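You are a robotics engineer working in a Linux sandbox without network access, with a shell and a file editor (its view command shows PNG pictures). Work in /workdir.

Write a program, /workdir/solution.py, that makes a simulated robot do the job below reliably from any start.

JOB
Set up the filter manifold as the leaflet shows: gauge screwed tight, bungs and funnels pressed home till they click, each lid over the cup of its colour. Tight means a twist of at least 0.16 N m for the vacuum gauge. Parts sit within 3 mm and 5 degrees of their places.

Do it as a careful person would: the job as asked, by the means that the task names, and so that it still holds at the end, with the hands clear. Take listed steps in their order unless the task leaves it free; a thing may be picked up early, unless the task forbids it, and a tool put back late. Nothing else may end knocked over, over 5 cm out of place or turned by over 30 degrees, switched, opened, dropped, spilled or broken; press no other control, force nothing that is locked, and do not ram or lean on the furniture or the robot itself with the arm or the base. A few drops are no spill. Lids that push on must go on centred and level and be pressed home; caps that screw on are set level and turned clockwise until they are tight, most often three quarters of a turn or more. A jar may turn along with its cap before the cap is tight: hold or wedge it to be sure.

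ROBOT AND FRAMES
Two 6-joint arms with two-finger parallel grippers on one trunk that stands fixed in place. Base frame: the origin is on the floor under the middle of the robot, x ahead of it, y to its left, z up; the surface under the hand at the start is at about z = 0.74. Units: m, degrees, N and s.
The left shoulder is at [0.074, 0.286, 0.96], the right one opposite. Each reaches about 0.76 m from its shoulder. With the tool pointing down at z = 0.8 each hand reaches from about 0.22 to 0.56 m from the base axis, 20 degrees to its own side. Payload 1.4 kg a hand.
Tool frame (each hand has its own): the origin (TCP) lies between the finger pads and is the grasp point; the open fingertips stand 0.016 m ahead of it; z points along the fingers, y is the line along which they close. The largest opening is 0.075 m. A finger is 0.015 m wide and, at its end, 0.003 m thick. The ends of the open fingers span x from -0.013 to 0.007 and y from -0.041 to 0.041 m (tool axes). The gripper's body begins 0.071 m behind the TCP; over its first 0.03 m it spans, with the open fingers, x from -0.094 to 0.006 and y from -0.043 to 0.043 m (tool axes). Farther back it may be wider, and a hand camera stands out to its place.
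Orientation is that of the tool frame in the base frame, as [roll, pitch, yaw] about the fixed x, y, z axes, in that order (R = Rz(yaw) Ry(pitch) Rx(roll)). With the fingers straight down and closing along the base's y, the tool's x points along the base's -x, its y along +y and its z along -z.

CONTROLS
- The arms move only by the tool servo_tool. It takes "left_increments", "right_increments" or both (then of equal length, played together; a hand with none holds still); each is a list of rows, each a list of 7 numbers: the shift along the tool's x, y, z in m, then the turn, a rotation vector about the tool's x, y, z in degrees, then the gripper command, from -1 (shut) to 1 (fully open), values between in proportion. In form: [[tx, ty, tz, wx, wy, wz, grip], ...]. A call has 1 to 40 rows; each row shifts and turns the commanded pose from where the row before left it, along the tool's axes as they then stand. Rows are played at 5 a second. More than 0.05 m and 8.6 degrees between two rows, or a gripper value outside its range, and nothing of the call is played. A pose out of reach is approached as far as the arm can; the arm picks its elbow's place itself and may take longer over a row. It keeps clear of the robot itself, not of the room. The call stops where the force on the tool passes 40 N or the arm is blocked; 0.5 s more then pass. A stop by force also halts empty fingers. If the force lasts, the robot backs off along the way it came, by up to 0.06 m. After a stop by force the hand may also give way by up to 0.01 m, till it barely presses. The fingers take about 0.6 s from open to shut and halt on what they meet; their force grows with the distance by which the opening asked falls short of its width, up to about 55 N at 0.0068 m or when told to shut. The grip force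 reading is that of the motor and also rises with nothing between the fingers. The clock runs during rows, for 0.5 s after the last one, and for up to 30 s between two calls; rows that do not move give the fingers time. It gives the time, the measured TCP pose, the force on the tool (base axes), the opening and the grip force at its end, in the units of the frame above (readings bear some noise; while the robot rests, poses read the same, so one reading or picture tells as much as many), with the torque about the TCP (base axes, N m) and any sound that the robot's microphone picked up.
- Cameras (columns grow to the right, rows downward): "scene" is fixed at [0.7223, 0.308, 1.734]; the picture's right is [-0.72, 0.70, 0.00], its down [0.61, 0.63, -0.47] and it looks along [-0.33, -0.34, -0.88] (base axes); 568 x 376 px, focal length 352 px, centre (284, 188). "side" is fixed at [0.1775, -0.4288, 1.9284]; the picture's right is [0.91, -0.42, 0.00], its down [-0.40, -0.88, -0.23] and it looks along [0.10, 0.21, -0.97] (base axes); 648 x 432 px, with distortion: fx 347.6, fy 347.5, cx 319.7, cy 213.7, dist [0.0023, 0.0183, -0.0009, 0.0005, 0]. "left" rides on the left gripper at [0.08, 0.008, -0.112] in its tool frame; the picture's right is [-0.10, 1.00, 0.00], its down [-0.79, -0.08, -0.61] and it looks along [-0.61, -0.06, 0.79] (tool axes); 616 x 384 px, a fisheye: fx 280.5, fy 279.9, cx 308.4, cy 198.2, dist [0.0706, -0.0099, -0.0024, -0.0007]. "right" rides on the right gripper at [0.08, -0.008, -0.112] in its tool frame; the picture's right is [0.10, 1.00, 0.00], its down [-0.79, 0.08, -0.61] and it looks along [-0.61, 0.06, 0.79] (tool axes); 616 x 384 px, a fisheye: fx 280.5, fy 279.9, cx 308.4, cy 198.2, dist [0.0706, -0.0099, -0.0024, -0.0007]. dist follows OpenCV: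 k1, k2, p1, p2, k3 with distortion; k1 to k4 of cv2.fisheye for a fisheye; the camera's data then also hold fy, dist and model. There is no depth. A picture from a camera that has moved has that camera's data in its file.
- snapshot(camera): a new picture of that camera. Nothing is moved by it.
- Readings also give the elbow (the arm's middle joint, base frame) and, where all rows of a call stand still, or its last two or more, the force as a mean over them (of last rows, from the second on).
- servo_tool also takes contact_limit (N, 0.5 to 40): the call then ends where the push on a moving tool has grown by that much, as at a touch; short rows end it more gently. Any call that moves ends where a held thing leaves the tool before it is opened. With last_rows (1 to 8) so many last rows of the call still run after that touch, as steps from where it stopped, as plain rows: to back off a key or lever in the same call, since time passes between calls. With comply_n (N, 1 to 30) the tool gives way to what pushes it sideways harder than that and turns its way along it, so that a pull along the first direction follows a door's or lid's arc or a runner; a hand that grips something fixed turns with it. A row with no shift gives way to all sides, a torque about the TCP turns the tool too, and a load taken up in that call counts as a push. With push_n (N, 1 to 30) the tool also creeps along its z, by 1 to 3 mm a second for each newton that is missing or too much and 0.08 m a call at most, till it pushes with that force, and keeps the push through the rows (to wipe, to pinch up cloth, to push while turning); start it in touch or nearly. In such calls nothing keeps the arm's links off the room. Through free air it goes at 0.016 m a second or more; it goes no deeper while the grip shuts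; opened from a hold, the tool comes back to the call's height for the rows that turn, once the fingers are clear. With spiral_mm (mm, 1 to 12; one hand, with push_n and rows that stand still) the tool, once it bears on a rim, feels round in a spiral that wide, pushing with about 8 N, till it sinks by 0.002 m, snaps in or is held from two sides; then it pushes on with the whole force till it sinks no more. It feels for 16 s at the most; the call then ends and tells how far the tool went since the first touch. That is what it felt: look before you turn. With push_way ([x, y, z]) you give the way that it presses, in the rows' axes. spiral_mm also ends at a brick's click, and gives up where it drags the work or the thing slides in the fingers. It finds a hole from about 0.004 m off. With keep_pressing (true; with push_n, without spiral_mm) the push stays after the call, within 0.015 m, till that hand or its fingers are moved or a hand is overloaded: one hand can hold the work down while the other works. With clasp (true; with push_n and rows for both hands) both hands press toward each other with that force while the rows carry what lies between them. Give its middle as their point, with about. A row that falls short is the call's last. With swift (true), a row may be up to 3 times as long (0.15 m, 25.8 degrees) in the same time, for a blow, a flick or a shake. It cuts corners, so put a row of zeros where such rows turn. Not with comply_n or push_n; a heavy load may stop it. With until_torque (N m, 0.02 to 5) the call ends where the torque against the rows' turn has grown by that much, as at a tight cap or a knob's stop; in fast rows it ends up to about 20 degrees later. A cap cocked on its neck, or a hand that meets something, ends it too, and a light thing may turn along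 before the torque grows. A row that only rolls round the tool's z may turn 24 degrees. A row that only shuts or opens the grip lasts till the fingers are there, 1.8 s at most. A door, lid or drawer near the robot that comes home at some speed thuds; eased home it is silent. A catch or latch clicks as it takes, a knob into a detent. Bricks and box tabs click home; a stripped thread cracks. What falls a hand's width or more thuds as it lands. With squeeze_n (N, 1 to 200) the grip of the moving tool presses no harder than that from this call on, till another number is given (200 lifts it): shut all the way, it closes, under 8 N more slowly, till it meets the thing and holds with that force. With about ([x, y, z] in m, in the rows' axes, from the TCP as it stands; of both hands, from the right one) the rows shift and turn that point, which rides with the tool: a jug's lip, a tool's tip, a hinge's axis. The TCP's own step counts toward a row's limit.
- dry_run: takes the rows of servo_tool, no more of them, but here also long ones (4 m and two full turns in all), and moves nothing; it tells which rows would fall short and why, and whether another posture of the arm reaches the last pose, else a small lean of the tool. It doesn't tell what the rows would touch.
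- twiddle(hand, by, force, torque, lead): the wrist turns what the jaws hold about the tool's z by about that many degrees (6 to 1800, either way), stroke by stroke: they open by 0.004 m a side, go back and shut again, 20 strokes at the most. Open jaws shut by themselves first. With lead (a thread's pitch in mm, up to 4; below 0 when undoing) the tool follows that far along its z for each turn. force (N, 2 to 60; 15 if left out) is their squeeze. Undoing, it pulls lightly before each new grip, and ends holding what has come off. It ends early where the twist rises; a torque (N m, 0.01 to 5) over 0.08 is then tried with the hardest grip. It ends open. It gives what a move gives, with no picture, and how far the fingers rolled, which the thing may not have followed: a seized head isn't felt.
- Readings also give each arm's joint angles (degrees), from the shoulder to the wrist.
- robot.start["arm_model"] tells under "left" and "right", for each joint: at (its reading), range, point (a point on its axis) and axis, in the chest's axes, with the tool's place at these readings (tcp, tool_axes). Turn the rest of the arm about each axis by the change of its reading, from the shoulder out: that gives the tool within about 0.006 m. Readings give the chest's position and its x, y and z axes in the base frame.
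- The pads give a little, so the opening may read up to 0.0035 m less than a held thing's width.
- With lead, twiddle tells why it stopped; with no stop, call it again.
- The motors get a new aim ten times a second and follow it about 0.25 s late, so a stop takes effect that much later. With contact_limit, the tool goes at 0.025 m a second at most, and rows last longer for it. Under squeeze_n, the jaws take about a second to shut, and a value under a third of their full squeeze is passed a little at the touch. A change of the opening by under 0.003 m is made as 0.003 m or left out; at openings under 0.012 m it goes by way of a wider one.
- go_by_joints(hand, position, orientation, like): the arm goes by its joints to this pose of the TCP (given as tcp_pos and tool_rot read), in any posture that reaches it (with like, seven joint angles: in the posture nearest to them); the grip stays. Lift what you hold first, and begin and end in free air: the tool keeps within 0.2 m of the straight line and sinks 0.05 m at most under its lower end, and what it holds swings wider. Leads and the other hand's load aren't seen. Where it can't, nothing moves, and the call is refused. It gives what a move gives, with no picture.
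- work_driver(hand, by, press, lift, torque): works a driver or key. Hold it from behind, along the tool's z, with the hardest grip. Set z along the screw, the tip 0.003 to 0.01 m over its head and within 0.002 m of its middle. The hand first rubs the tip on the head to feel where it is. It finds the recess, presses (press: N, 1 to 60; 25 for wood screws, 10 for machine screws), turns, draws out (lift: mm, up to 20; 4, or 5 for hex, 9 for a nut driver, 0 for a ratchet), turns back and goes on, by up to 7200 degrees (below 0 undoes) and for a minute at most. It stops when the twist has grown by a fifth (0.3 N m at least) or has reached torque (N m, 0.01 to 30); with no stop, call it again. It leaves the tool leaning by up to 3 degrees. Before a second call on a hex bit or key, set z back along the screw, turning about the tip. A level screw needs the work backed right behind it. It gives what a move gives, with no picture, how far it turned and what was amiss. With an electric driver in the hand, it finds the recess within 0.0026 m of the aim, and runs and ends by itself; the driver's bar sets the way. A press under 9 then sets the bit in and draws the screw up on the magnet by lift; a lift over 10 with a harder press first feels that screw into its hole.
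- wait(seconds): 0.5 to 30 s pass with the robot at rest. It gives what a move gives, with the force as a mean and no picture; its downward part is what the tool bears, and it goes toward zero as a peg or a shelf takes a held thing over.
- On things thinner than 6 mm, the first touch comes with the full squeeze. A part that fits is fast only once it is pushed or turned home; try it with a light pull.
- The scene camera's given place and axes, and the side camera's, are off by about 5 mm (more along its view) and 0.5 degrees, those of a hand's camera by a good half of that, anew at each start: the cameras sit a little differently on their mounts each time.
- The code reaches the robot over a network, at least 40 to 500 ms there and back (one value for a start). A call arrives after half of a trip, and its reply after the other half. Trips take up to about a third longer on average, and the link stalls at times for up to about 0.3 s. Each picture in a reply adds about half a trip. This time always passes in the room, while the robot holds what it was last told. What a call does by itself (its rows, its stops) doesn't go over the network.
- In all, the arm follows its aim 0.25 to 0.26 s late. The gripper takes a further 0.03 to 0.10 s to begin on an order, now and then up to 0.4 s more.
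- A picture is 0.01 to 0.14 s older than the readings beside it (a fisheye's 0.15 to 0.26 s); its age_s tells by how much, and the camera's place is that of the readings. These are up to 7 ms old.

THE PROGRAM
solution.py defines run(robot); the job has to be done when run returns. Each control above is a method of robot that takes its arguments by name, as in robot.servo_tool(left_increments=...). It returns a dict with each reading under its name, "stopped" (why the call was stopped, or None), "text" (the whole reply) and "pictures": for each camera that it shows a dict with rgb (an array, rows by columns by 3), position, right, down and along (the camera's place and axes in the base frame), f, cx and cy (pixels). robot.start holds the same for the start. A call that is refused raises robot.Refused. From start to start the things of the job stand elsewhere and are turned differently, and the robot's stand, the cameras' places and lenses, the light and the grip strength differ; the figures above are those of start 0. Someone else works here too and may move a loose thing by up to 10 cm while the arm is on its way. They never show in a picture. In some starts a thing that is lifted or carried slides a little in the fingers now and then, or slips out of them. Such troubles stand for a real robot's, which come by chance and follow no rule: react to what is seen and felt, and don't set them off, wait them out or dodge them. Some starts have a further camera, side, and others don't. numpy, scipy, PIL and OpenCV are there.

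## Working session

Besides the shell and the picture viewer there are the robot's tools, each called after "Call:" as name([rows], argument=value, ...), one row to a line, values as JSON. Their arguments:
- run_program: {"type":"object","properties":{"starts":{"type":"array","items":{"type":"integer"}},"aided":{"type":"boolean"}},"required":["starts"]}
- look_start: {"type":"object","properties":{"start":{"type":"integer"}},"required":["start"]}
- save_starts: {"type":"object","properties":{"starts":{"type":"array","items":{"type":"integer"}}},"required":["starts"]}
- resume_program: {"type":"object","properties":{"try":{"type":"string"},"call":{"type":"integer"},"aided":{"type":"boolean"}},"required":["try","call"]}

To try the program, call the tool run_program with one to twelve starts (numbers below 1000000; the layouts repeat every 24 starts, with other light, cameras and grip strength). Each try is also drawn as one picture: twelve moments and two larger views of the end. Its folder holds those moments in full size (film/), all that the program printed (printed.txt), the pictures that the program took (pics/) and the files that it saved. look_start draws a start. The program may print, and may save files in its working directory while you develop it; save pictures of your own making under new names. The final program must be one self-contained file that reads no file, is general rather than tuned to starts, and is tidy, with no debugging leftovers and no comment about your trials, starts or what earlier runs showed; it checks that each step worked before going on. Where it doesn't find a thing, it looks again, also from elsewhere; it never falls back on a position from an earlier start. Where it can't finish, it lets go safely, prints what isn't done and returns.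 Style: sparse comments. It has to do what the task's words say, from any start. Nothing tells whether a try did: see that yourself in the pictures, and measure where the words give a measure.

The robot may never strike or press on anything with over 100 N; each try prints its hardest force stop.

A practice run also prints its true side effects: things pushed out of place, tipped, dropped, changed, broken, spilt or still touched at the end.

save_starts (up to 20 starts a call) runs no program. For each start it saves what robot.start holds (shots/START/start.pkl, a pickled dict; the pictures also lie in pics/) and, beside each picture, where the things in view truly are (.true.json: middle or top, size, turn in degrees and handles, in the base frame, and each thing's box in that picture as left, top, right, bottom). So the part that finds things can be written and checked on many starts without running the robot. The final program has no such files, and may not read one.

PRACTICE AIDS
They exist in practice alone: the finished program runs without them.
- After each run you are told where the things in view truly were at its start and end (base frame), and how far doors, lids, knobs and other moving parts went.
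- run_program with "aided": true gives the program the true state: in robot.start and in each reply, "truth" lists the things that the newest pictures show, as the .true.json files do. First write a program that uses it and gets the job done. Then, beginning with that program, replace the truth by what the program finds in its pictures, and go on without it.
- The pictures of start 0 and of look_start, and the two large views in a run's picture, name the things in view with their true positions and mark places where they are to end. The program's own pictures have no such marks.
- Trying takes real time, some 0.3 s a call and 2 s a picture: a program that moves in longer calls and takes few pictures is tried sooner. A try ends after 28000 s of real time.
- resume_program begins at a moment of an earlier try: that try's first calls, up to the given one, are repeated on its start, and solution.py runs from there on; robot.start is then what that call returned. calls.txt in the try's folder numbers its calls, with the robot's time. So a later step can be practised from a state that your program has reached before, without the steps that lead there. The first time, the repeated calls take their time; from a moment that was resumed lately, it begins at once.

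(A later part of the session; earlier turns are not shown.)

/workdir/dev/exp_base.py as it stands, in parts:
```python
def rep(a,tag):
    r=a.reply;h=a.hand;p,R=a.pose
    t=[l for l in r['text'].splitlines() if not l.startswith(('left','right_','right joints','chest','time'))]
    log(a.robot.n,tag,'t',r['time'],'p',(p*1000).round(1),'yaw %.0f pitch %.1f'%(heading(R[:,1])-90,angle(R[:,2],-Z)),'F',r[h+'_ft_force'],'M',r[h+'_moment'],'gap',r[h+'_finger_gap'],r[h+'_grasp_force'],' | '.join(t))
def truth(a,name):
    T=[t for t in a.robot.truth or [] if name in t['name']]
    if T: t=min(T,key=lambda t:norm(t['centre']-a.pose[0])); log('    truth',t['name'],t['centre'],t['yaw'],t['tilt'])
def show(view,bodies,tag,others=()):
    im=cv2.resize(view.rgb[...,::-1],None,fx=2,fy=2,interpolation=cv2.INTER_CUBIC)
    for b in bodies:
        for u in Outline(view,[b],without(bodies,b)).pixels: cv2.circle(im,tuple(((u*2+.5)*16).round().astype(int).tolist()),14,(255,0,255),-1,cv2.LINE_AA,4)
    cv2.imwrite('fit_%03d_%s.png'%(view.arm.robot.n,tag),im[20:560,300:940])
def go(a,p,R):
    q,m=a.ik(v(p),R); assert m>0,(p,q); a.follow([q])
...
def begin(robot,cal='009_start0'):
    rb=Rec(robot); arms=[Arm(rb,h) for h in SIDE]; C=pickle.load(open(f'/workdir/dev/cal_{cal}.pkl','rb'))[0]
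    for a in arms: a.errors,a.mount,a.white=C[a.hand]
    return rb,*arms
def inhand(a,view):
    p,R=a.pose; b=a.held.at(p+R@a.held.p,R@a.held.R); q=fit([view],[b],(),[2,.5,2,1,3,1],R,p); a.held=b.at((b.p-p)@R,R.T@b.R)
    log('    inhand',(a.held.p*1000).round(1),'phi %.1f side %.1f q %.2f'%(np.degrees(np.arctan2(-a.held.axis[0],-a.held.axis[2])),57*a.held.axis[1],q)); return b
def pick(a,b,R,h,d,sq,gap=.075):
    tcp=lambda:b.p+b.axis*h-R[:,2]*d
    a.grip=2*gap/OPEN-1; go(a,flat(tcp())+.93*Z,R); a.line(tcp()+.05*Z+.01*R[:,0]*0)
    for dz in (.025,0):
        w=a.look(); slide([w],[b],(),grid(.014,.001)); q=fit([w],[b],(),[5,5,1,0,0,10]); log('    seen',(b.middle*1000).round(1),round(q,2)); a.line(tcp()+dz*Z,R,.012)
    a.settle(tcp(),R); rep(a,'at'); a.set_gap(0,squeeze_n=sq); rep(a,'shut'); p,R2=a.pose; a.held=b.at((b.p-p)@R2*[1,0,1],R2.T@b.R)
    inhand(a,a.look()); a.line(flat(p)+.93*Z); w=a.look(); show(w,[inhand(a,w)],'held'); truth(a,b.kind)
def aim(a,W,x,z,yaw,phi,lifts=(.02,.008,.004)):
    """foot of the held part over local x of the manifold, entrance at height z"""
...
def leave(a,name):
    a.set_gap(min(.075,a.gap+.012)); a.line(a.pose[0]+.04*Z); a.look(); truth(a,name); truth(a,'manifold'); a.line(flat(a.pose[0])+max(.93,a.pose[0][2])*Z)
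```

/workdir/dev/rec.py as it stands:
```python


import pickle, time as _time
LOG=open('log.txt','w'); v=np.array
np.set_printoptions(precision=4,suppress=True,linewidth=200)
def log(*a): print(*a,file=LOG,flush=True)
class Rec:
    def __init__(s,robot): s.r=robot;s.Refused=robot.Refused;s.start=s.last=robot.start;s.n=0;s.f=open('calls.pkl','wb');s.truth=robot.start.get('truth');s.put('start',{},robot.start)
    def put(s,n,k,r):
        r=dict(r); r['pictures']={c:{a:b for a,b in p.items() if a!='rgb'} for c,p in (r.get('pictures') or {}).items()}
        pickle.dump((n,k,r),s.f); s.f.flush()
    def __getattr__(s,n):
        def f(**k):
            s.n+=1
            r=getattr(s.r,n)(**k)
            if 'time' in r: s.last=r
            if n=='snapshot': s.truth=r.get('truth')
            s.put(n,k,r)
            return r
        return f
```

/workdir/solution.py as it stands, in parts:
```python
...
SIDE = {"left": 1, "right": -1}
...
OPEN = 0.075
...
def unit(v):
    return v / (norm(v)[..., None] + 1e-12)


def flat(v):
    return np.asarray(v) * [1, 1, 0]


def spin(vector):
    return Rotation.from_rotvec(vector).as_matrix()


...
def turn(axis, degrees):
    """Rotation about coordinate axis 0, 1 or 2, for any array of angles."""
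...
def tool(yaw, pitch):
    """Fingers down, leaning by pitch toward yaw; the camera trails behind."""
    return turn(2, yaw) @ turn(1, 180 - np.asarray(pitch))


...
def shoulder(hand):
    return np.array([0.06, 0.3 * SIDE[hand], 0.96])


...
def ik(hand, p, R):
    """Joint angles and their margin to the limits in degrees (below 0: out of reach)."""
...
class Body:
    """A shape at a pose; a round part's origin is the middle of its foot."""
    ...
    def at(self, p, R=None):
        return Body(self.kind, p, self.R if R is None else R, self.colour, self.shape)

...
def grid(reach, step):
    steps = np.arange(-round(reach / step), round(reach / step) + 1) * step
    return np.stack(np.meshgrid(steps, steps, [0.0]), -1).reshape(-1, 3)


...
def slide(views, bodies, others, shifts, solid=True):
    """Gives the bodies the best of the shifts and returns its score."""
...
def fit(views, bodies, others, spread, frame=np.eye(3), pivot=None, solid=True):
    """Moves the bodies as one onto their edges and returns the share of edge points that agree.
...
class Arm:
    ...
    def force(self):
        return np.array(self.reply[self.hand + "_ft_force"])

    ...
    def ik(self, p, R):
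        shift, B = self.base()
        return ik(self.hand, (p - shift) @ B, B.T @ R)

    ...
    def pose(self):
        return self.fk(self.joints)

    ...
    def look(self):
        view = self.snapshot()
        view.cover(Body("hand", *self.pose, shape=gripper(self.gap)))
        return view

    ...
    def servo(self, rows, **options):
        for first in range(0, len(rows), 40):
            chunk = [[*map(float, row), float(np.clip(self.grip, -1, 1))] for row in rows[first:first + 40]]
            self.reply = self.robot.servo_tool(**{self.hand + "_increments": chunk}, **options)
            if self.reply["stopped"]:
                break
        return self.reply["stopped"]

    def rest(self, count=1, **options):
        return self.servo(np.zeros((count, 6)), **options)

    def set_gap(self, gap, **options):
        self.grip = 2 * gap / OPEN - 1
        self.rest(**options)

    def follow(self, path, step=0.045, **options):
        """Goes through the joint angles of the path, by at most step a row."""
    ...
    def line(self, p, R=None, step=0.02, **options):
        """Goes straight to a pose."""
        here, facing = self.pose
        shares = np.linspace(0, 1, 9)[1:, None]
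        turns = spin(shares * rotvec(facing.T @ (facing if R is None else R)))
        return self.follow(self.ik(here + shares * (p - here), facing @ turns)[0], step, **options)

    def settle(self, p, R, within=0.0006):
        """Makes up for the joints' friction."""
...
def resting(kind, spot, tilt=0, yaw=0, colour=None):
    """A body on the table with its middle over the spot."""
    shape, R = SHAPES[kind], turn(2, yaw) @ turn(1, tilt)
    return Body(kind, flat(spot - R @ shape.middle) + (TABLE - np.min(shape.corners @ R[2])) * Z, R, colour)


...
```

View /workdir/start0/pics/000_scene.png

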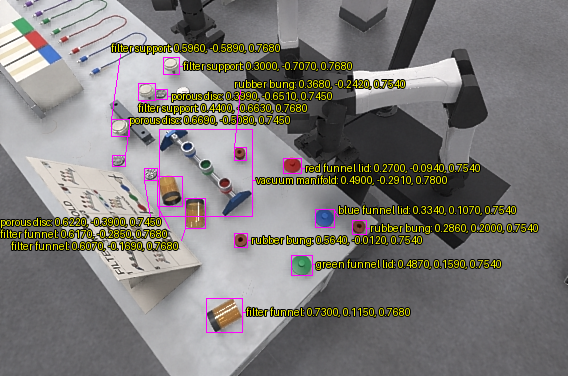

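```bash
cd /workdir && cat runs/010_start0/log.txt | cut -c1-260 | tail -120; ls runs/010_start0; cat dev/lst.py; python dev/lst.py 0
```

```text
    seen [ 345.  -574.4  756.2] 0.85
    seen [ 345.3 -575.3  755.1] 0.84
13 at t 15.6 p [ 344.  -574.1  766.2] yaw -45 pitch 0.2 F [1.5, -1.7, -1.1] M [0.07, -0.02, -0.03] gap 0.075 0.1 
14 shut t 17.7 p [ 344.5 -575.1  767.4] yaw -45 pitch 0.5 F [-0.1, -0.8, -0.3] M [0.01, 0.01, 0.02] gap 0.0469 26.4 
    inhand [-0.7  0.5 30.6] phi 0.4 side -0.4 q 0.90
    inhand [-0.6  0.6 30.7] phi 0.6 side -0.5 q 0.94
    inhand [-0.7  0.4 30.5] phi 0.4 side -0.1 q 0.82
    off [-1.7  0.5 23. ] M [ 489.  -294.4  739.9] 0.86
    inhand [-0.6  0.3 30.3] phi 0.3 side 0.1 q 0.90
    off [ 0.8 -1.1  8.5] M [ 489.  -292.6  740.7] 0.88
    inhand [-0.6  0.2 30.3] phi 0.4 side 0.2 q 0.91
    off [-2.2  0.2  2.1] M [ 489.  -292.4  741. ] 0.88
34 aimed t 40.8 p [ 488.3 -418.   845.2] yaw -260 pitch 0.4 F [1.2, -0.1, -0.8] M [-0.05, 0.02, -0.04] gap 0.0469 26.4 
35 down t 41.9 p [ 487.7 -417.8  843.1] yaw -260 pitch 0.5 F [1.2, -0.4, -0.3] M [0.02, 0.02, -0.01] gap 0.0469 26.4 
36 down t 42.9 p [ 488.2 -417.3  840.1] yaw -260 pitch 0.2 F [-0.7, 0.0, -1.0] M [0.02, -0.01, 0.01] gap 0.0469 26.2 
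37 down t 44.0 p [ 488.5 -418.7  840. ] yaw -260 pitch 0.4 F [0.7, -0.2, -0.3] M [-0.03, 0.01, 0.0] gap 0.0469 26.1 
38 down t 45.0 p [ 488.5 -417.   837.6] yaw -260 pitch 0.1 F [-0.9, -0.6, -0.1] M [0.03, 0.01, -0.05] gap 0.0469 26.2 
39 down t 46.1 p [ 488.4 -417.6  835.5] yaw -260 pitch 0.2 F [-3.1, 0.6, -0.2] M [0.03, -0.02, 0.01] gap 0.0469 26.3 
40 down t 47.1 p [ 488.1 -418.4  832.6] yaw -260 pitch 0.3 F [-0.5, 0.4, 0.2] M [0.05, 0.01, -0.02] gap 0.0469 26.6 
41 down t 48.2 p [ 488.2 -417.   830.5] yaw -260 pitch 0.1 F [-0.4, -0.1, 0.6] M [0.12, -0.04, 0.0] gap 0.0469 26.6 
42 down t 49.2 p [ 488.1 -417.5  830.1] yaw -260 pitch 0.1 F [-5.7, 1.2, 1.2] M [0.0, -0.31, 0.03] gap 0.0469 26.1 
43 spiral t 66.4 p [ 487.5 -417.9  826.4] yaw -260 pitch 1.5 F [4.6, 0.2, 7.4] M [0.06, 0.36, -0.04] gap 0.0466 27.8 the right tool went since the first touch: [0.0, -0.0002, -0.0031]
    inhand [-2.8  0.3 30.6] phi -0.7 side 0.3 q 0.71
45 turn t 68.5 p [ 487.3 -418.1  825.8] yaw 52 pitch 1.4 F [-1.7, 2.2, 5.6] M [0.08, 0.23, 0.07] gap 0.0466 27.4 
    truth vacuum manifold [0.49, -0.291, 0.78] -90.0 0
47 turn t 70.6 p [ 487.3 -418.5  825.6] yaw 4 pitch 1.6 F [3.2, 0.6, 7.2] M [-0.02, 0.04, 0.07] gap 0.0466 27.4 
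    truth vacuum manifold [0.49, -0.291, 0.78] -90.0 0
49 turn t 72.7 p [ 486.5 -418.5  825. ] yaw -44 pitch 1.3 F [-4.4, 2.9, 3.8] M [-0.11, -0.07, 0.08] gap 0.0466 27.8 
    truth vacuum manifold [0.49, -0.291, 0.78] -90.0 0
51 turn t 74.8 p [ 486.5 -417.7  824.5] yaw -93 pitch 1.2 F [-2.4, 2.0, 0.9] M [-0.1, -0.29, 0.05] gap 0.0466 27.2 
    truth vacuum manifold [0.49, -0.291, 0.78] -90.0 0
53 pull t 76.3 p [ 486.8 -417.6  825.2] yaw -93 pitch 1.1 F [-4.5, 2.2, -3.5] M [-0.03, -0.31, 0.04] gap 0.0466 26.5 
54 pull t 77.7 p [ 486.8 -418.1  826.3] yaw -93 pitch 1.1 F [2.0, 0.6, -6.3] M [0.01, -0.19, 0.04] gap 0.0466 26.8 
55 back t 80.4 p [ 486.7 -418.2  824.6] yaw -93 pitch 1.2 F [4.0, -1.8, 3.8] M [-0.02, 0.11, 0.03] gap 0.0466 27.2 
56 twiddle t 110.0 p [ 488.5 -415.8  827.2] yaw -132 pitch 0.9 F [1.2, -1.0, 1.6] M [0.0, 0.07, 0.05] gap 0.0471 16.0 fingers rolled: 3.0 | strokes: 3 | stopped: the arm has no room for the strokes
    truth vacuum manifold [0.49, -0.291, 0.78] -90.0 0
58 twiddle t 138.6 p [ 485.7 -420.3  828.8] yaw -137 pitch 0.5 F [4.4, -2.3, 0.1] M [0.07, 0.17, -0.01] gap 0.0471 16.6 fingers rolled: 3.0 | strokes: 3 | stopped: the arm has no room for the strokes
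    truth vacuum manifold [0.49, -0.291, 0.78] -90.0 0
    truth vacuum manifold [0.49, -0.291, 0.78] -90.0 0
    seen [ 366.7 -243.7  753.4] 0.88
    seen [ 366.6 -244.   753.5] 0.82
73 at t 159.3 p [ 366.4 -244.4  769.1] yaw -0 pitch 0.3 F [-0.2, 0.0, 1.3] M [0.01, 0.02, -0.03] gap 0.0612 0.0 
74 shut t 160.9 p [ 365.8 -245.1  768. ] yaw 0 pitch 0.4 F [2.8, 0.9, 0.9] M [0.0, 0.02, -0.02] gap 0.0319 30.7 
    inhand [-1.6  0.5 29.4] phi 0.2 side -0.2 q 0.48
    inhand [-2.2  0.7 30.3] phi 0.7 side -0.2 q 0.52
    truth rubber bung [0.367, -0.243, 0.916] -175.0 1
    inhand [-1.5  0.6 29.9] phi 1.4 side 0.1 q 0.51
    off [-1.2 -1.4 18.8] M [ 488.2 -293.5  740.3] 0.74
    inhand [ 0.1  0.1 27.5] phi 0.8 side 0.3 q 0.67
    off [-2.1 -1.2  9.5] M [ 488.3 -292.7  741. ] 0.72
    inhand [ 0.2  0.1 27.2] phi 0.6 side 0.4 q 0.68
    off [-1.9 -0.1  1.6] M [ 488.7 -291.9  740.8] 0.74
92 aimed t 179.4 p [ 488.4 -341.3  852.1] yaw 0 pitch 0.6 F [-6.0, -0.1, -0.6] M [-0.04, -0.04, -0.01] gap 0.037 35.8 
93 down t 180.5 p [ 489.  -341.4  850.4] yaw 0 pitch 0.4 F [-0.8, 0.3, 0.7] M [0.05, 0.0, 0.06] gap 0.037 35.8 
94 down t 181.5 p [ 489.1 -340.8  848.3] yaw -0 pitch 0.2 F [-5.4, 1.1, -0.1] M [0.03, 0.01, 0.02] gap 0.037 35.7 
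95 down t 182.6 p [ 486.6 -341.4  844.9] yaw -0 pitch 0.5 F [3.5, 0.1, -0.1] M [0.04, -0.03, 0.0] gap 0.037 35.7 
96 down t 183.6 p [ 488.1 -341.9  843.7] yaw -0 pitch 0.1 F [5.2, -0.3, -0.8] M [0.0, 0.04, 0.0] gap 0.037 36.2 
97 down t 184.7 p [ 489.4 -340.8  843.9] yaw 0 pitch 0.1 F [-5.8, 0.2, -0.1] M [0.0, 0.02, 0.0] gap 0.037 35.5 
98 down t 185.7 p [ 487.8 -341.8  838.1] yaw 0 pitch 0.1 F [4.0, -1.0, -1.0] M [-0.03, 0.02, -0.03] gap 0.037 35.5 
99 down t 186.8 p [ 488.6 -341.3  839.6] yaw 0 pitch 0.0 F [-4.6, 0.5, -1.6] M [-0.03, -0.01, -0.02] gap 0.037 35.6 
100 down t 187.8 p [ 488.2 -340.8  836.8] yaw 0 pitch 0.1 F [0.8, 0.4, 0.1] M [-0.02, -0.01, 0.02] gap 0.037 36.2 
101 down t 188.9 p [ 487.8 -341.5  835.2] yaw -0 pitch 0.1 F [4.7, -0.9, 5.4] M [-0.11, -0.05, 0.02] gap 0.037 36.0 
102 down t 189.9 p [ 487.9 -341.3  834.8] yaw -0 pitch 0.1 F [5.3, -1.1, 7.9] M [-0.14, 0.04, 0.05] gap 0.037 36.0 
    truth rubber bung [0.49, -0.34, 0.822] -176.0 1
104 push5 t 192.0 p [ 487.9 -342.   834.9] yaw -0 pitch 0.0 F [1.7, -0.4, 6.9] M [-0.2, -0.04, 0.04] gap 0.037 35.8 
    inhand [ 0.1  0.1 27.3] phi 0.4 side 0.4 q 0.67
    truth rubber bung [0.49, -0.34, 0.822] -176.0 1
106 push10 t 194.1 p [ 487.7 -341.7  834.5] yaw -0 pitch 0.1 F [3.8, -0.2, 10.7] M [-0.25, -0.05, 0.07] gap 0.037 35.8 
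    inhand [-0.1  0.1 27.5] phi 0.2 side 0.5 q 0.70
    truth rubber bung [0.49, -0.34, 0.822] -176.0 1
108 push15 t 196.2 p [ 487.5 -342.2  833.5] yaw -0 pitch 0.2 F [-0.9, 0.0, 13.3] M [-0.25, -0.06, 0.03] gap 0.037 35.6 
    inhand [-0.   0.1 27.4] phi 0.3 side 0.4 q 0.70
    truth rubber bung [0.49, -0.34, 0.822] -176.0 1
110 push20 t 198.3 p [ 487.  -342.1  832.5] yaw 0 pitch 0.5 F [2.3, 1.2, 19.1] M [-0.37, -0.04, 0.07] gap 0.037 36.1 
    inhand [-0.1  0.1 27.5] phi 0.3 side 0.4 q 0.72
    truth rubber bung [0.49, -0.34, 0.822] -175.0 1
112 push28 t 200.4 p [ 485.  -342.1  830. ] yaw 0 pitch 0.6 F [3.5, 1.0, 28.0] M [-0.59, -0.06, 0.08] gap 0.037 35.5 
    inhand [-0.4  0.  27.7] phi 0.1 side 0.4 q 0.66
    truth rubber bung [0.49, -0.34, 0.822] -175.0 2
    truth rubber bung [0.49, -0.34, 0.819] -177.0 0
    truth vacuum manifold [0.49, -0.291, 0.78] -90.0 0
    seen [ 297.3 -707.4  766.5] 0.59
    seen [ 297.9 -706.6  765.9] 0.58
125 at t 215.1 p [ 298.  -706.1  782.9] yaw -60 pitch 15.2 F [-1.6, 2.6, 0.3] M [0.0, -0.01, 0.03] gap 0.0748 0.0 
126 shut t 217.1 p [ 298.1 -706.   782.9] yaw -60 pitch 15.2 F [0.3, -1.2, 0.3] M [0.02, 0.03, 0.0] gap 0.053 21.8 
    inhand [ 8.6  0.7 44.1] phi 13.4 side -0.8 q 0.44
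    inhand [ 8.7  0.2 43.4] phi 13.6 side -0.2 q 0.46
    truth filter support [0.302, -0.708, 0.916] 155.0 0
    inhand [ 9.6  0.2 42.5] phi 14.3 side 0.4 q 0.46
    off [-1.8  1.4 25.1] M [ 487.9 -293.5  739.6] 0.72
    inhand [ 9.8  0.1 42.5] phi 14.4 side 0.5 q 0.43
    off [-0.3 -0.7  6.7] M [ 488.3 -292.4  740.8] 0.71
    inhand [ 9.9  0.3 42.6] phi 14.6 side 0.4 q 0.45
    off [ 0.4 -0.1  4. ] M [ 488.1 -292.3  740.8] 0.73
142 aimed t 234.0 p [ 486.7 -342.4  880.1] yaw -0 pitch 14.5 F [4.0, -0.4, 0.2] M [-0.03, 0.02, -0.01] gap 0.053 21.7 
143 down t 235.1 p [ 487.2 -342.7  879. ] yaw -0 pitch 14.7 F [2.8, 0.1, 0.8] M [-0.04, 0.02, 0.0] gap 0.053 21.7 
144 down t 236.2 p [ 485.8 -341.9  874.2] yaw 0 pitch 14.6 F [2.9, -0.4, -0.6] M [-0.01, 0.05, -0.01] gap 0.053 21.7 
145 down t 237.2 p [ 487.3 -342.5  871.1] yaw -0 pitch 14.8 F [-3.0, 0.5, 0.4] M [0.0, 0.05, -0.01] gap 0.053 22.4 
146 down t 238.3 p [ 487.2 -342.6  867.5] yaw -0 pitch 14.4 F [-3.2, -0.1, -1.0] M [0.0, 0.04, -0.01] gap 0.053 22.3 
147 down t 239.3 p [ 487.1 -342.   866.2] yaw -0 pitch 14.4 F [1.4, -0.1, 0.6] M [-0.03, 0.06, -0.04] gap 0.053 21.9 
148 down t 240.4 p [ 487.  -341.4  860.2] yaw 0 pitch 14.8 F [4.0, -0.6, 0.1] M [0.01, 0.01, 0.0] gap 0.053 22.0 
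149 down t 241.4 p [ 486.8 -342.9  860.2] yaw -0 pitch 14.7 F [-4.4, 0.7, -0.7] M [-0.02, -0.01, 0.02] gap 0.053 21.3 
150 down t 242.5 p [ 487.  -341.9  856.8] yaw 0 pitch 14.4 F [-0.7, -0.3, 1.5] M [0.03, 0.04, 0.02] gap 0.053 22.3 
151 down t 243.5 p [ 486.8 -342.4  853. ] yaw -0 pitch 14.5 F [0.6, -0.1, 0.0] M [0.03, 0.05, 0.02] gap 0.053 22.2 
152 down t 244.6 p [ 486.9 -343.5  851.3] yaw -0 pitch 14.5 F [-3.2, 0.7, 4.3] M [-0.04, 0.01, 0.0] gap 0.053 21.9 
153 down t 245.6 p [ 486.7 -341.6  850.4] yaw 0 pitch 14.9 F [1.4, -1.4, 11.3] M [-0.02, 0.07, 0.03] gap 0.053 22.0 
    truth filter support [0.49, -0.341, 0.837] -145.0 0
155 push5 t 247.7 p [ 487.  -341.7  850.9] yaw 0 pitch 15.0 F [0.6, -0.3, 6.1] M [-0.02, -0.04, -0.04] gap 0.053 21.4 
    inhand [12.1  0.5 40.8] phi 15.8 side 0.0 q 0.50
    truth filter support [0.49, -0.341, 0.837] -145.0 0
157 push15 t 249.8 p [ 487.  -341.6  848.5] yaw 0 pitch 15.1 F [0.5, -0.3, 16.6] M [-0.01, 0.03, 0.03] gap 0.053 21.8 heard: snap
    inhand [12.9  1.2 39.8] phi 16.3 side -0.6 q 0.50
    truth filter support [0.49, -0.341, 0.836] -145.0 0
    truth filter support [0.49, -0.341, 0.836] -145.0 0
    truth vacuum manifold [0.49, -0.291, 0.78] -90.0 0
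calls.pkl
calls.txt
film
film.png
fit_017_held.png
fit_034_aim.png
fit_066_side.png
fit_077_held.png
fit_092_aim.png
fit_129_held.png
fit_142_aim.png
log.txt
pics
printed.txt
solution.py
import json,glob,sys,pickle
for s in sys.argv[1:]:
    T={}
    for f in glob.glob(f'shots/{s}/pics/*.true.json'):
        for t in json.load(open(f))['things']:
            t.pop('box',None)
            T[(t['name'],tuple(t.get('centre',t.get('top'))))]=t
    print('start',s)
    for k in sorted(T): print('  ',T[k])
start 0
   {'name': 'blue funnel lid', 'centre': [0.334, 0.107, 0.754], 'size': [0.058, 0.058, 0.028], 'yaw': 166.0, 'tilt': 0, 'foot_top_z': [0.74, 0.768]}
   {'name': 'filter funnel', 'centre': [0.607, -0.169, 0.768], 'size': [0.056, 0.056, 0.075], 'yaw': -127.0, 'tilt': 90, 'foot_top_z': [0.74, 0.796]}
   {'name': 'filter funnel', 'centre': [0.617, -0.285, 0.768], 'size': [0.056, 0.056, 0.075], 'yaw': 69.0, 'tilt': 90, 'foot_top_z': [0.74, 0.796]}
   {'name': 'filter funnel', 'centre': [0.73, 0.115, 0.768], 'size': [0.056, 0.056, 0.075], 'yaw': -15.0, 'tilt': 90, 'foot_top_z': [0.74, 0.796]}
   {'name': 'filter support', 'centre': [0.3, -0.707, 0.768], 'size': [0.054, 0.054, 0.056], 'yaw': 155.0, 'tilt': 0, 'foot_top_z': [0.74, 0.796]}
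   {'name': 'filter support', 'centre': [0.44, -0.663, 0.768], 'size': [0.054, 0.054, 0.056], 'yaw': 84.0, 'tilt': 0, 'foot_top_z': [0.74, 0.796]}
   {'name': 'filter support', 'centre': [0.596, -0.589, 0.768], 'size': [0.054, 0.054, 0.056], 'yaw': 72.0, 'tilt': 0, 'foot_top_z': [0.74, 0.796]}
   {'name': 'green funnel lid', 'centre': [0.487, 0.159, 0.754], 'size': [0.058, 0.058, 0.028], 'yaw': -76.0, 'tilt': 0, 'foot_top_z': [0.74, 0.768]}
   {'name': 'porous disc', 'centre': [0.399, -0.651, 0.745], 'size': [0.04, 0.04, 0.01], 'yaw': 163.0, 'tilt': 0, 'foot_top_z': [0.74, 0.75]}
   {'name': 'porous disc', 'centre': [0.622, -0.39, 0.745], 'size': [0.04, 0.04, 0.01], 'yaw': -45.0, 'tilt': 0, 'foot_top_z': [0.74, 0.75]}
   {'name': 'porous disc', 'centre': [0.669, -0.508, 0.745], 'size': [0.04, 0.04, 0.01], 'yaw': -21.0, 'tilt': 0, 'foot_top_z': [0.74, 0.75]}
   {'name': 'red funnel lid', 'centre': [0.27, -0.094, 0.754], 'size': [0.058, 0.058, 0.028], 'yaw': 87.0, 'tilt': 0, 'foot_top_z': [0.74, 0.768]}
   {'name': 'rubber bung', 'centre': [0.286, 0.2, 0.754], 'size': [0.038, 0.038, 0.028], 'yaw': -140.0, 'tilt': 0, 'foot_top_z': [0.74, 0.768]}
   {'name': 'rubber bung', 'centre': [0.368, -0.242, 0.754], 'size': [0.038, 0.038, 0.028], 'yaw': -176.0, 'tilt': 0, 'foot_top_z': [0.74, 0.768]}
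   {'name': 'rubber bung', 'centre': [0.564, -0.012, 0.754], 'size': [0.038, 0.038, 0.028], 'yaw': -9.0, 'tilt': 0, 'foot_top_z': [0.74, 0.768]}
   {'name': 'vacuum manifold', 'centre': [0.49, -0.291, 0.78], 'size': [0.363, 0.11, 0.08], 'yaw': -90.0, 'tilt': 0, 'foot_top_z': [0.74, 0.82]}
```

```bash
cd /workdir && ls -t view | head -60; cat dev/mont.py; sed -n 1,12p runs/010_start0/calls.txt | cut -c1-200; tail -3 runs/010_start0/calls.txt | cut -c1-200; cat runs/010_start0/printed.txt
```

```text
m1.png
m2.png
s0_right.png
s0_left.png
s0_side.png
s0_scene.png
import sys,cv2,numpy as np
def mont(files,out,cols=3,scale=1.0,labels=None):
    ims=[cv2.imread(f) if isinstance(f,str) else f for f in files]
    ims=[cv2.resize(i,None,fx=scale,fy=scale,interpolation=cv2.INTER_CUBIC) for i in ims]
    h=max(i.shape[0] for i in ims); w=max(i.shape[1] for i in ims)
    rows=(len(ims)+cols-1)//cols
    M=np.zeros((rows*h,cols*w,3),np.uint8)
    for k,i in enumerate(ims):
        r,c=divmod(k,cols); M[r*h:r*h+i.shape[0],c*w:c*w+i.shape[1]]=i
        lab=labels[k] if labels else (files[k][-32:] if isinstance(files[k],str) else str(k))
        cv2.putText(M,lab,(c*w+3,r*h+14),0,0.45,(0,255,255),1)
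    cv2.imwrite(out,M)
if __name__=='__main__':
    mont(sys.argv[4:],sys.argv[1],int(sys.argv[2]),float(sys.argv[3]))
1 0.1 s snapshot
2 0.3 s snapshot
3 3.7 s servo_tool
4 5.9 s servo_tool
5 8.0 s servo_tool
6 8.1 s snapshot
7 9.7 s servo_tool
8 9.8 s snapshot
9 11.4 s servo_tool
10 12.5 s servo_tool
11 13.5 s servo_tool
12 14.6 s servo_tool
160 252.5 s servo_tool
161 252.7 s snapshot
162 254.2 s servo_tool
```

```bash
cd /workdir && export OMP_NUM_THREADS=1 OPENBLAS_NUM_THREADS=1 && cat > dev/t14.py <<'E'
exec(open('/workdir/dev/lib.py').read())
for phi in (45,55,65,75,90):
    print(phi,[ (h,round(float(ik(h,np.array([.617,-.285,.775]),tool(-112,phi-90))[1]),1)) for h in SIDE],[(y,round(float(ik('right',np.array([.49,-.34,.91]),tool(y,phi))[1]))) for y in (-60,-30,0,30,60)])
E
python dev/t14.py
cat > dev/e3.py <<'E'
def run(robot):
    rb,l,r=begin(robot); M=Body('manifold',[.4885,-.2925,.7405],turn(2,-90)); at=lambda x,z:M.p+M.R@[x/1e3,0,z]
    W=[M,Body('bung',at(49.5,.064),M.R),Body('support',at(49.5,.068),M.R)]
    r.grip=2*.062/OPEN-1; p=v([.4872,-.4178,.8255]); go(r,flat(p)+.93*Z,tool(0,0)); r.line(p+.02*Z); r.line(p,tool(0,0),.01); r.settle(p,tool(0,0))
    for s in range(8):
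        r.set_gap(0,squeeze_n=30); rep(r,'shut')
        for k in range(3):
            st=r.servo([[0,0,0,0,0,8]]*5,push_n=3,until_torque=.3); rep(r,'turn')
            if st: break
        r.look(); truth(r,'manifold')
        if st: break
        p=r.pose[0]; r.set_gap(.06); r.line(p,tool(0,0)); r.settle(v([.4872,-.4178,p[2]]),tool(0,0))
    r.rest(3); rep(r,'rest')
    leave(r,'x'); r.grip=1; go(r,[.43,-.42,.88],tool(0,45)); r.line(v([.43,-.42,.83])); w=r.look(); slide([w],W,[],grid(.008,.001)); fit([w],W,[],[3,3,1.5,.15,.15,1])
    g=Body('gauge',at(124.5,.054),M.R); slide([w],[g],W,np.arange(-.008,.008,.0005)[:,None]*Z); log(fit([w],[g],W,[1,1,3,1,1,0]),(g.p-M.p)@M.R); show(w,W+[g],'side'); r.line(v([.43,-.42,.93])); W.append(g)
    pick(r,resting('disc',v([.397,-.65,0])),tool(-90,0),.005,.014,20,.055)
    aim(r,W,49.5,.124,0,0); z,R=r.pose
    for k in range(1,14):
        r.line(z-k*.002*Z,R); rep(r,'down')
        if r.force[2]>3.5: break
    r.look(); truth(r,'disc'); leave(r,'disc'); W.append(Body('disc',at(49.5,.118),M.R))
    b=resting('funnel',v([.616,-.287,0]),90,-112)
    pick(r,b,tool(-112,-15),.045,.002,30)
    a=r; a.line(flat(a.pose[0])+1.0*Z); go(a,[.52,-.34,1.0],tool(0,75))
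    aim(r,W,49.5,.128,0,75); z,R=r.pose
    for k in range(1,14):
        r.line(z-k*.002*Z,R); rep(r,'down')
        if r.force[2]>3.5: break
    r.look(); truth(r,'funnel')
    for f in (5,10,15,20):
        r.rest(6,push_n=f,push_way=(-R[2]).tolist()); rep(r,'push%d'%f); t=r.reply['text']; inhand(r,r.look()); truth(r,'filter funnel')
        if 'heard' in t: break
    r.set_gap(.075); r.line(r.pose[0]+.07*Z); r.look(); truth(r,'filter funnel'); truth(r,'support'); truth(r,'disc')
E
cat src/*.py dev/rec.py dev/exp_base.py dev/e3.py > solution.py
```

```text
45 [('left', -402.6), ('right', 16.4)] [(-60, 43), (-30, 51), (0, 53), (30, 49), (60, 38)]
55 [('left', -376.4), ('right', 15.7)] [(-60, 38), (-30, 49), (0, 45), (30, 52), (60, 34)]
65 [('left', -351.0), ('right', 14.4)] [(-60, 29), (-30, 40), (0, 35), (30, 45), (60, 24)]
75 [('left', -326.3), ('right', 11.9)] [(-60, 20), (-30, 32), (0, 27), (30, 37), (60, 14)]
90 [('left', -291.1), ('right', -6.1)] [(-60, 11), (-30, 1), (0, -2), (30, 5), (60, 0)]
```

Call:
resume_program(try="010_start0", call=162, aided=true)

```text
start 0: the program crashed; ended at 255 s after 2 calls; force stops 0; side effects: none; picture: runs/011_start0/film.png
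truly, at the start (base frame, m): vacuum manifold middle [0.49, -0.291, 0.78], turned -90.0 degrees; filter support middle [0.44, -0.663, 0.768], turned 84.0 degrees; porous disc middle [0.669, -0.508, 0.745], turned -21.0 degrees; red funnel lid middle [0.27, -0.094, 0.754], turned 87.0 degrees; filter support middle [0.3, -0.707, 0.768], turned 155.0 degrees; porous disc middle [0.622, -0.39, 0.745], turned -45.0 degrees; green funnel lid middle [0.487, 0.159, 0.754], turned -76.0 degrees; filter support middle [0.596, -0.589, 0.768], turned 72.0 degrees; porous disc middle [0.399, -0.651, 0.745], turned 163.0 degrees; blue funnel lid middle [0.334, 0.107, 0.754], turned 166.0 degrees; rubber bung middle [0.564, -0.012, 0.754], turned -9.0 degrees; filter funnel middle [0.617, -0.285, 0.768], turned 69.0 degrees; rubber bung middle [0.286, 0.2, 0.754], turned -140.0 degrees; filter funnel middle [0.73, 0.115, 0.768], turned -15.0 degrees; rubber bung middle [0.368, -0.242, 0.754], turned -176.0 degrees; filter funnel middle [0.607, -0.169, 0.768], turned -127.0 degrees
truly, at the end (base frame, m): vacuum manifold middle [0.49, -0.291, 0.78], turned -90.0 degrees; filter support middle [0.44, -0.663, 0.768], turned 84.0 degrees; porous disc middle [0.669, -0.508, 0.745], turned -21.0 degrees; red funnel lid middle [0.27, -0.094, 0.754], turned 87.0 degrees; filter support middle [0.49, -0.341, 0.836], turned -145.0 degrees; porous disc middle [0.622, -0.39, 0.745], turned -45.0 degrees; green funnel lid middle [0.487, 0.159, 0.754], turned -76.0 degrees; filter support middle [0.596, -0.589, 0.768], turned 72.0 degrees; porous disc middle [0.399, -0.651, 0.745], turned 163.0 degrees; blue funnel lid middle [0.334, 0.107, 0.754], turned 166.0 degrees; rubber bung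 middle [0.564, -0.012, 0.754], turned -9.0 degrees; filter funnel middle [0.617, -0.285, 0.768], turned 69.0 degrees; rubber bung middle [0.286, 0.2, 0.754], turned -140.0 degrees; filter funnel middle [0.73, 0.115, 0.768], turned -15.0 degrees; rubber bung middle [0.49, -0.34, 0.818], turned -175.0 degrees; filter funnel middle [0.607, -0.169, 0.768], turned -127.0 degrees
Traceback (most recent call last):
  File "solution.py", line 984, in run
    r.grip=2*.062/OPEN-1; p=v([.4872,-.4178,.8255]); go(r,flat(p)+.93*Z,tool(0,0)); r.line(p+.02*Z); r.line(p,tool(0,0),.01); r.settle(p,tool(0,0))
                                                     ~~^^^^^^^^^^^^^^^^^^^^^^^^^^^
  File "solution.py", line 953, in go
    q,m=a.ik(v(p),R); assert m>0,(p,q); a.follow([q])
                             ^^^
AssertionError: (array([ 0.4872, -0.4178,  0.93  ]), array([-14.2225,  66.687 ,  13.7608, 100.2188,  90.3777, -14.2203]))
```

```bash
cd /workdir && sed -i 's/go(r,flat(p)+.93\*Z,tool(0,0)); r.line(p+.02\*Z);/go(r,flat(p)+.92*Z,tool(0,15)); r.line(p+.03*Z,tool(0,0));/' dev/e3.py && python - <<'E'
s=open('/workdir/dev/exp_base.py').read()
s=s.replace("""    q,m=a.ik(v(p),R); assert m>0,(p,q); a.follow([q])""","""    p=v(p); out=unit(flat(p-shoulder(a.hand)))
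    for lean in range(0,40,3):
        q,m=a.ik(p,spin(np.cross(out,Z)*np.radians(lean))@R)
        if m>1: break
    assert m>0,(p,q); a.follow([q])""")
s=s.replace("a.line(flat(p)+.93*Z); w=a.look()","a.line(p+.04*Z); go(a,flat(p)+.93*Z,R); w=a.look()").replace("a.line(flat(a.pose[0])+max(.93,a.pose[0][2])*Z)","go(a,flat(a.pose[0])+max(.93,a.pose[0][2])*Z,a.pose[1])")
open('/workdir/dev/exp_base.py','w').write(s)
s=open('/workdir/dev/e3.py').read()
s=s.replace("tool(-90,0),.005,.014,20,.055","tool(-75,15),.004,.014,20,.055").replace("aim(r,W,49.5,.124,0,0)","aim(r,W,49.5,.124,0,15)")
open('/workdir/dev/e3.py','w').write(s)
E
cat src/*.py dev/rec.py dev/exp_base.py dev/e3.py > solution.py
```

```text
(no output)
```

Call:
resume_program(try="010_start0", call=162, aided=true)

```text
start 0: the program ran to its end; ended at 502 s after 194 calls; force stops 0; side effects: none; picture: runs/012_start0/film.png
truly, at the start (base frame, m): vacuum manifold middle [0.49, -0.291, 0.78], turned -90.0 degrees; filter support middle [0.44, -0.663, 0.768], turned 84.0 degrees; porous disc middle [0.669, -0.508, 0.745], turned -21.0 degrees; red funnel lid middle [0.27, -0.094, 0.754], turned 87.0 degrees; filter support middle [0.3, -0.707, 0.768], turned 155.0 degrees; porous disc middle [0.622, -0.39, 0.745], turned -45.0 degrees; green funnel lid middle [0.487, 0.159, 0.754], turned -76.0 degrees; filter support middle [0.596, -0.589, 0.768], turned 72.0 degrees; porous disc middle [0.399, -0.651, 0.745], turned 163.0 degrees; blue funnel lid middle [0.334, 0.107, 0.754], turned 166.0 degrees; rubber bung middle [0.564, -0.012, 0.754], turned -9.0 degrees; filter funnel middle [0.617, -0.285, 0.768], turned 69.0 degrees; rubber bung middle [0.286, 0.2, 0.754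], turned -140.0 degrees; filter funnel middle [0.73, 0.115, 0.768], turned -15.0 degrees; rubber bung middle [0.368, -0.242, 0.754], turned -176.0 degrees; filter funnel middle [0.607, -0.169, 0.768], turned -127.0 degrees
truly, at the end (base frame, m): vacuum manifold middle [0.491, -0.291, 0.78], turned -90.0 degrees; filter support middle [0.458, -0.694, 0.759], turned 62.0 degrees; porous disc middle [0.669, -0.508, 0.745], turned -21.0 degrees; red funnel lid middle [0.27, -0.094, 0.754], turned 87.0 degrees; filter support middle [0.491, -0.34, 0.836], turned -179.0 degrees; porous disc middle [0.622, -0.39, 0.745], turned -45.0 degrees; green funnel lid middle [0.487, 0.159, 0.754], turned -76.0 degrees; filter support middle [0.596, -0.589, 0.768], turned 72.0 degrees; porous disc middle [0.491, -0.34, 0.864], turned -122.0 degrees; blue funnel lid middle [0.334, 0.107, 0.754], turned 166.0 degrees; rubber bung middle [0.564, -0.012, 0.754], turned -9.0 degrees; filter funnel middle [0.491, -0.34, 0.895], turned -162.0 degrees; rubber bung middle [0.286, 0.2, 0.754], turned -140.0 degrees; filter funnel middle [0.73, 0.115, 0.768], turned -15.0 degrees; rubber bung middle [0.491, -0.34, 0.818], turned -174.0 degrees; filter funnel middle [0.607, -0.169, 0.768], turned -127.0 degrees
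```

```bash
cd /workdir && cat runs/012_start0/log.txt | cut -c1-200 | grep -v "truth vacuum" | sed 's/ \+/ /g'; ls runs/012_start0
```

```text
10 shut t 264.8 p [ 486.5 -417.9 825.3] yaw -0 pitch 0.1 F [6.0, -2.0, 0.7] M [0.24, 0.11, -0.02] gap 0.0469 26.2 
11 turn t 266.5 p [ 486.5 -417.6 824.3] yaw -40 pitch 0.3 F [6.9, -1.2, 5.1] M [0.01, 0.05, 0.09] gap 0.0469 26.1 
12 turn t 268.2 p [ 487.5 -416.7 823.9] yaw -80 pitch 0.3 F [4.5, -2.1, 6.5] M [-0.07, -0.07, 0.1] gap 0.0469 26.1 
13 turn t 269.8 p [ 488.7 -416.4 823.9] yaw -120 pitch 0.7 F [5.5, -0.9, 5.0] M [-0.09, 0.18, 0.02] gap 0.0469 25.3 
20 shut t 279.9 p [ 487.8 -417.1 824.5] yaw 0 pitch 0.4 F [1.6, -0.9, 0.2] M [-0.01, 0.05, 0.01] gap 0.0469 26.4 
21 turn t 281.6 p [ 487.6 -417.6 822.9] yaw -39 pitch 0.7 F [-1.2, 0.1, 5.0] M [-0.16, 0.08, 0.08] gap 0.0469 25.9 
22 turn t 283.3 p [ 488. -416.7 823.2] yaw -80 pitch 0.7 F [6.7, -2.5, 7.5] M [-0.11, 0.4, 0.13] gap 0.0469 25.9 
23 turn t 285.1 p [ 488.6 -415.9 823. ] yaw -119 pitch 0.9 F [2.8, -1.9, 3.4] M [-0.27, -0.28, 0.06] gap 0.0469 25.7 
31 shut t 296.3 p [ 486.3 -417.3 822.2] yaw 0 pitch 0.2 F [-5.4, 1.3, -0.8] M [0.02, -0.04, -0.02] gap 0.0471 25.6 
32 turn t 297.9 p [ 486.6 -417.3 821. ] yaw -40 pitch 0.2 F [4.2, -0.7, 8.0] M [-0.1, -0.03, 0.07] gap 0.0471 25.8 
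33 turn t 299.6 p [ 487.5 -416.3 821. ] yaw -79 pitch 0.4 F [4.1, -2.4, 5.4] M [-0.05, -0.21, 0.08] gap 0.0471 25.9 
34 turn t 301.2 p [ 488.8 -415.5 821.1] yaw -120 pitch 0.7 F [5.5, -2.6, 4.6] M [0.08, 0.35, 0.07] gap 0.0471 26.2 
42 shut t 312.2 p [ 487.6 -417.9 821.9] yaw 0 pitch 0.2 F [0.3, 1.2, -0.1] M [-0.01, 0.02, 0.04] gap 0.0466 25.9 
43 turn t 313.9 p [ 487.4 -418. 821.3] yaw -40 pitch 0.7 F [7.3, -0.9, 7.2] M [-0.22, 0.24, 0.02] gap 0.0466 25.7 
44 turn t 315.5 p [ 487.7 -417.8 821.3] yaw -80 pitch 0.7 F [7.6, -2.3, 4.8] M [-0.11, 0.45, 0.07] gap 0.0469 26.3 
45 turn t 317.1 p [ 488.4 -416.5 820.8] yaw -119 pitch 0.6 F [2.7, -1.9, 4.1] M [-0.25, -0.34, 0.09] gap 0.0469 26.0 
53 shut t 328.1 p [ 485.7 -418. 818.8] yaw 0 pitch 0.5 F [-7.7, 0.1, 0.2] M [-0.13, -0.1, 0.03] gap 0.0466 27.8 
54 turn t 329.8 p [ 485.7 -416.9 818. ] yaw -40 pitch 0.5 F [6.4, -1.3, 6.4] M [-0.3, 0.31, 0.06] gap 0.0466 27.2 
55 turn t 331.5 p [ 487. -415.8 817.6] yaw -79 pitch 0.6 F [2.3, -1.9, 4.1] M [-0.05, -0.33, 0.06] gap 0.0464 27.3 
56 turn t 333.1 p [ 488.8 -415.7 817.4] yaw -119 pitch 0.8 F [3.5, -1.0, 4.9] M [-0.32, -0.23, 0.04] gap 0.0464 27.3 
62 shut t 342.1 p [ 488.4 -417.8 818.7] yaw 0 pitch 0.5 F [-4.4, 2.2, -0.6] M [0.0, -0.04, -0.01] gap 0.0466 26.5 
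63 turn t 343.7 p [ 488.2 -418.4 818. ] yaw -40 pitch 0.7 F [7.7, -2.2, 6.7] M [-0.13, 0.25, 0.09] gap 0.0466 26.6 
64 turn t 345.5 p [ 488. -418.7 817.8] yaw -79 pitch 0.6 F [6.8, -2.8, 4.6] M [-0.07, 0.43, 0.06] gap 0.0466 26.3 
65 turn t 347.1 p [ 488.2 -416.5 817.8] yaw -119 pitch 0.5 F [2.4, -1.6, 4.6] M [-0.11, -0.04, 0.08] gap 0.0466 26.6 
72 shut t 357.0 p [ 488.1 -417.2 819.9] yaw 0 pitch 0.3 F [4.9, -0.9, 2.2] M [0.01, 0.1, -0.03] gap 0.0466 26.2 
73 turn t 358.7 p [ 488.1 -417.6 819.5] yaw -39 pitch 0.5 F [6.2, -1.9, 6.4] M [-0.04, 0.18, 0.04] gap 0.0466 26.3 
74 turn t 360.3 p [ 487.7 -418.1 819.6] yaw -80 pitch 0.6 F [7.5, -2.4, 4.9] M [-0.1, 0.42, 0.08] gap 0.0469 26.6 
75 turn t 362.1 p [ 488.1 -416.7 818.6] yaw -120 pitch 0.8 F [-3.8, 1.9, 0.7] M [-0.07, 0.0, -0.03] gap 0.0469 26.1 
83 shut t 373.0 p [ 488.2 -417.3 820.4] yaw -0 pitch 0.2 F [-5.8, 1.1, 0.2] M [0.0, -0.09, -0.01] gap 0.0469 25.8 
84 turn t 374.7 p [ 488. -417.9 819.8] yaw -39 pitch 0.4 F [7.1, -1.9, 6.7] M [0.02, 0.06, 0.08] gap 0.0469 25.5 
85 turn t 376.3 p [ 488.3 -416.8 820. ] yaw -80 pitch 0.6 F [6.4, -3.1, 4.9] M [0.0, 0.4, 0.06] gap 0.0471 26.4 
86 turn t 378.1 p [ 487.9 -416.3 819.4] yaw -120 pitch 0.5 F [-4.8, 1.8, 0.7] M [-0.05, -0.22, 0.08] gap 0.0471 25.8 
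94 rest t 388.9 p [ 488.3 -417.9 820.3] yaw 0 pitch 0.4 F [-4.4, 1.0, 1.3] M [-0.02, 0.05, -0.01] gap 0.0601 0.0 
0.8085106382978723 [0.1246 0.0011 0.0583]
 seen [ 396.2 -651.9 744.2] 0.57
 seen [ 396. -654.4 743.5] 0.54
112 at t 411.4 p [ 395.5 -651.4 756.5] yaw -75 pitch 15.2 F [5.0, -1.0, 5.2] M [-0.07, 0.21, -0.07] gap 0.055 0.1 
113 shut t 413.5 p [ 394.1 -651.5 756.2] yaw -75 pitch 14.9 F [-2.1, 4.2, 3.3] M [-0.06, 0.04, 0.0] gap 0.0389 16.0 
 inhand [ 1.4 0.3 18.7] phi 17.3 side -0.3 q 0.64
 inhand [ 1.3 0.5 19.1] phi 19.0 side -0.4 q 0.72
 truth porous disc [0.396, -0.651, 0.916] 164.0 0
 inhand [ 1.1 0.4 19.4] phi 19.8 side -0.1 q 0.52
 off [-1. -0.6 21.2] M [ 487.7 -291. 740. ] 0.69
 inhand [ 1.2 0.2 18.8] phi 19.8 side -0.2 q 0.44
 off [0.3 1.2 7.4] M [ 487.1 -292. 740.8] 0.71
 inhand [ 1.3 0. 19.1] phi 18.1 side -0.4 q 0.49
 off [0.7 0.2 4.6] M [ 487.9 -292.7 740.4] 0.7
133 aimed t 433.8 p [ 482.3 -342.3 886.5] yaw -0 pitch 18.1 F [-1.4, 0.2, -2.0] M [0.03, 0.02, 0.03] gap 0.0389 16.6 
134 down t 434.9 p [ 482.5 -342.2 886.1] yaw -0 pitch 18.2 F [-0.1, -0.2, 0.7] M [0.03, 0.02, 0.04] gap 0.0389 16.2 
135 down t 435.9 p [ 482.2 -341.4 883.5] yaw 0 pitch 17.9 F [-3.0, 0.4, -0.1] M [0.02, 0.03, 0.04] gap 0.0389 15.8 
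136 down t 437.0 p [ 481.8 -342.7 880.8] yaw -0 pitch 17.8 F [2.5, 0.6, 3.6] M [0.01, 0.07, 0.03] gap 0.0389 16.6 
 truth porous disc [0.487, -0.341, 0.869] -122.0 1
 truth porous disc [0.49, -0.34, 0.864] -123.0 0
 seen [ 615.8 -286.7 768.5] 0.81
 seen [ 614.5 -284.1 767.9] 0.72
151 at t 454.5 p [ 608.6 -292. 765.9] yaw -112 pitch 14.7 F [-1.7, -1.0, -0.7] M [-0.02, -0.01, -0.04] gap 0.0748 0.0 
152 shut t 456.1 p [ 609.6 -291.9 767.7] yaw -112 pitch 14.8 F [-4.8, 1.2, -0.6] M [0.02, -0.05, 0.0] gap 0.0546 26.3 
 inhand [44.7 0.7 11.7] phi 74.4 side -0.1 q 0.58
 inhand [45.5 0.9 8.2] phi 74.5 side -0.2 q 0.65
 truth filter funnel [0.614, -0.281, 0.932] 170.0 93
 inhand [45.6 0.5 8. ] phi 74.7 side -0.0 q 0.59
 off [ 3.6 0.2 20.4] M [ 485.1 -293.3 739.8] 0.34
 inhand [45.5 0.6 8.1] phi 74.5 side -0.2 q 0.71
 off [-0. -0.5 8. ] M [ 486.3 -292.7 739.7] 0.48
 inhand [45.5 0.7 8.2] phi 74.5 side -0.3 q 0.73
 off [1. 0.4 3.1] M [ 485.2 -293.5 739.5] 0.51
172 aimed t 478.6 p [ 489. -343.4 917.6] yaw -0 pitch 74.6 F [2.9, -0.4, -3.2] M [-0.02, 0.04, -0.03] gap 0.0546 26.4 
173 down t 479.7 p [ 488.6 -343. 916.2] yaw -0 pitch 74.5 F [0.3, 0.0, 1.0] M [-0.01, 0.05, -0.02] gap 0.0546 25.5 
174 down t 480.8 p [ 488. -343.4 912.6] yaw -0 pitch 74.2 F [-2.1, 1.2, 1.5] M [-0.02, 0.03, -0.02] gap 0.0546 26.0 
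175 down t 481.8 p [ 488.8 -343.4 911.4] yaw 0 pitch 74.3 F [-1.7, 0.0, 1.8] M [0.01, 0.06, -0.02] gap 0.0546 26.2 
176 down t 482.8 p [ 489.7 -342.6 910.4] yaw -0 pitch 74.9 F [0.1, -0.9, 1.5] M [0.02, 0.05, 0.01] gap 0.0546 25.9 
177 down t 483.9 p [ 489.8 -344.4 907.9] yaw -0 pitch 74.8 F [-2.6, 0.6, 0.6] M [-0.04, 0.0, -0.03] gap 0.0546 26.1 
178 down t 484.9 p [ 489.7 -342.7 907.8] yaw 0 pitch 74.9 F [0.1, -0.3, 1.7] M [-0.03, 0.03, -0.02] gap 0.0546 26.2 
179 down t 486.0 p [ 490.1 -342.8 904.8] yaw -0 pitch 74.9 F [-1.7, -0.5, 1.6] M [0.04, -0.07, 0.0] gap 0.0546 26.2 
180 down t 487.0 p [ 489.7 -343. 901.8] yaw -0 pitch 74.9 F [-2.1, -0.2, 1.8] M [0.06, -0.04, -0.02] gap 0.0546 26.3 
181 down t 488.1 p [ 489.6 -342.6 901.8] yaw -0 pitch 74.9 F [0.8, 0.0, 1.0] M [0.03, -0.05, 0.02] gap 0.0546 25.8 
182 down t 489.1 p [ 490.2 -344.2 900.8] yaw 0 pitch 75.2 F [-2.3, 2.0, 5.3] M [0.09, 0.15, -0.04] gap 0.0546 26.0 
 truth filter funnel [0.49, -0.341, 0.895] -173.0 0
184 push5 t 491.2 p [ 491.7 -343.7 900.6] yaw 0 pitch 76.0 F [-2.8, 1.4, 5.9] M [0.07, 0.13, -0.04] gap 0.0546 25.8 
 inhand [44.4 0.7 9.3] phi 73.8 side -0.4 q 0.71
 truth filter funnel [0.491, -0.341, 0.895] -172.0 1
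186 push10 t 493.8 p [ 495.9 -344.2 899.9] yaw 0 pitch 78.8 F [-6.2, 0.2, 10.1] M [0.05, 0.18, -0.08] gap 0.0543 27.2 
 inhand [44.9 0.7 4.6] phi 79.3 side -0.2 q 0.29
 truth filter funnel [0.495, -0.34, 0.895] -171.0 3
188 push15 t 496.4 p [ 500.6 -343.5 898.7] yaw 0 pitch 81.8 F [-9.8, 1.8, 12.2] M [0.13, 0.07, -0.09] gap 0.0539 26.5 
 inhand [44.8 0.2 2.1] phi 81.9 side 0.2 q 0.18
 truth filter funnel [0.498, -0.34, 0.896] -169.0 6
190 push20 t 498.7 p [ 505.6 -342.5 896.2] yaw 0 pitch 85.8 F [-10.5, 0.2, 14.6] M [0.17, 0.1, 0.09] gap 0.0537 27.8 
 inhand [44.7 -0.3 0.3] phi 83.1 side 0.8 q 0.15
 truth filter funnel [0.501, -0.34, 0.897] -168.0 8
 truth filter funnel [0.491, -0.34, 0.895] -162.0 0
 truth filter support [0.491, -0.34, 0.836] -179.0 0
 truth porous disc [0.491, -0.34, 0.864] -122.0 0
calls.pkl
calls.txt
film
film.png
fit_101_side.png
fit_117_held.png
fit_133_aim.png
fit_156_held.png
fit_172_aim.png
log.txt
pics
printed.txt
solution.py
```

```bash
cd /workdir && python dev/mont.py view/m1.png 2 1 runs/012_start0/fit_101_side.png runs/010_start0/fit_034_aim.png runs/012_start0/fit_133_aim.png runs/012_start0/fit_172_aim.png
```

```text
(no output)
```

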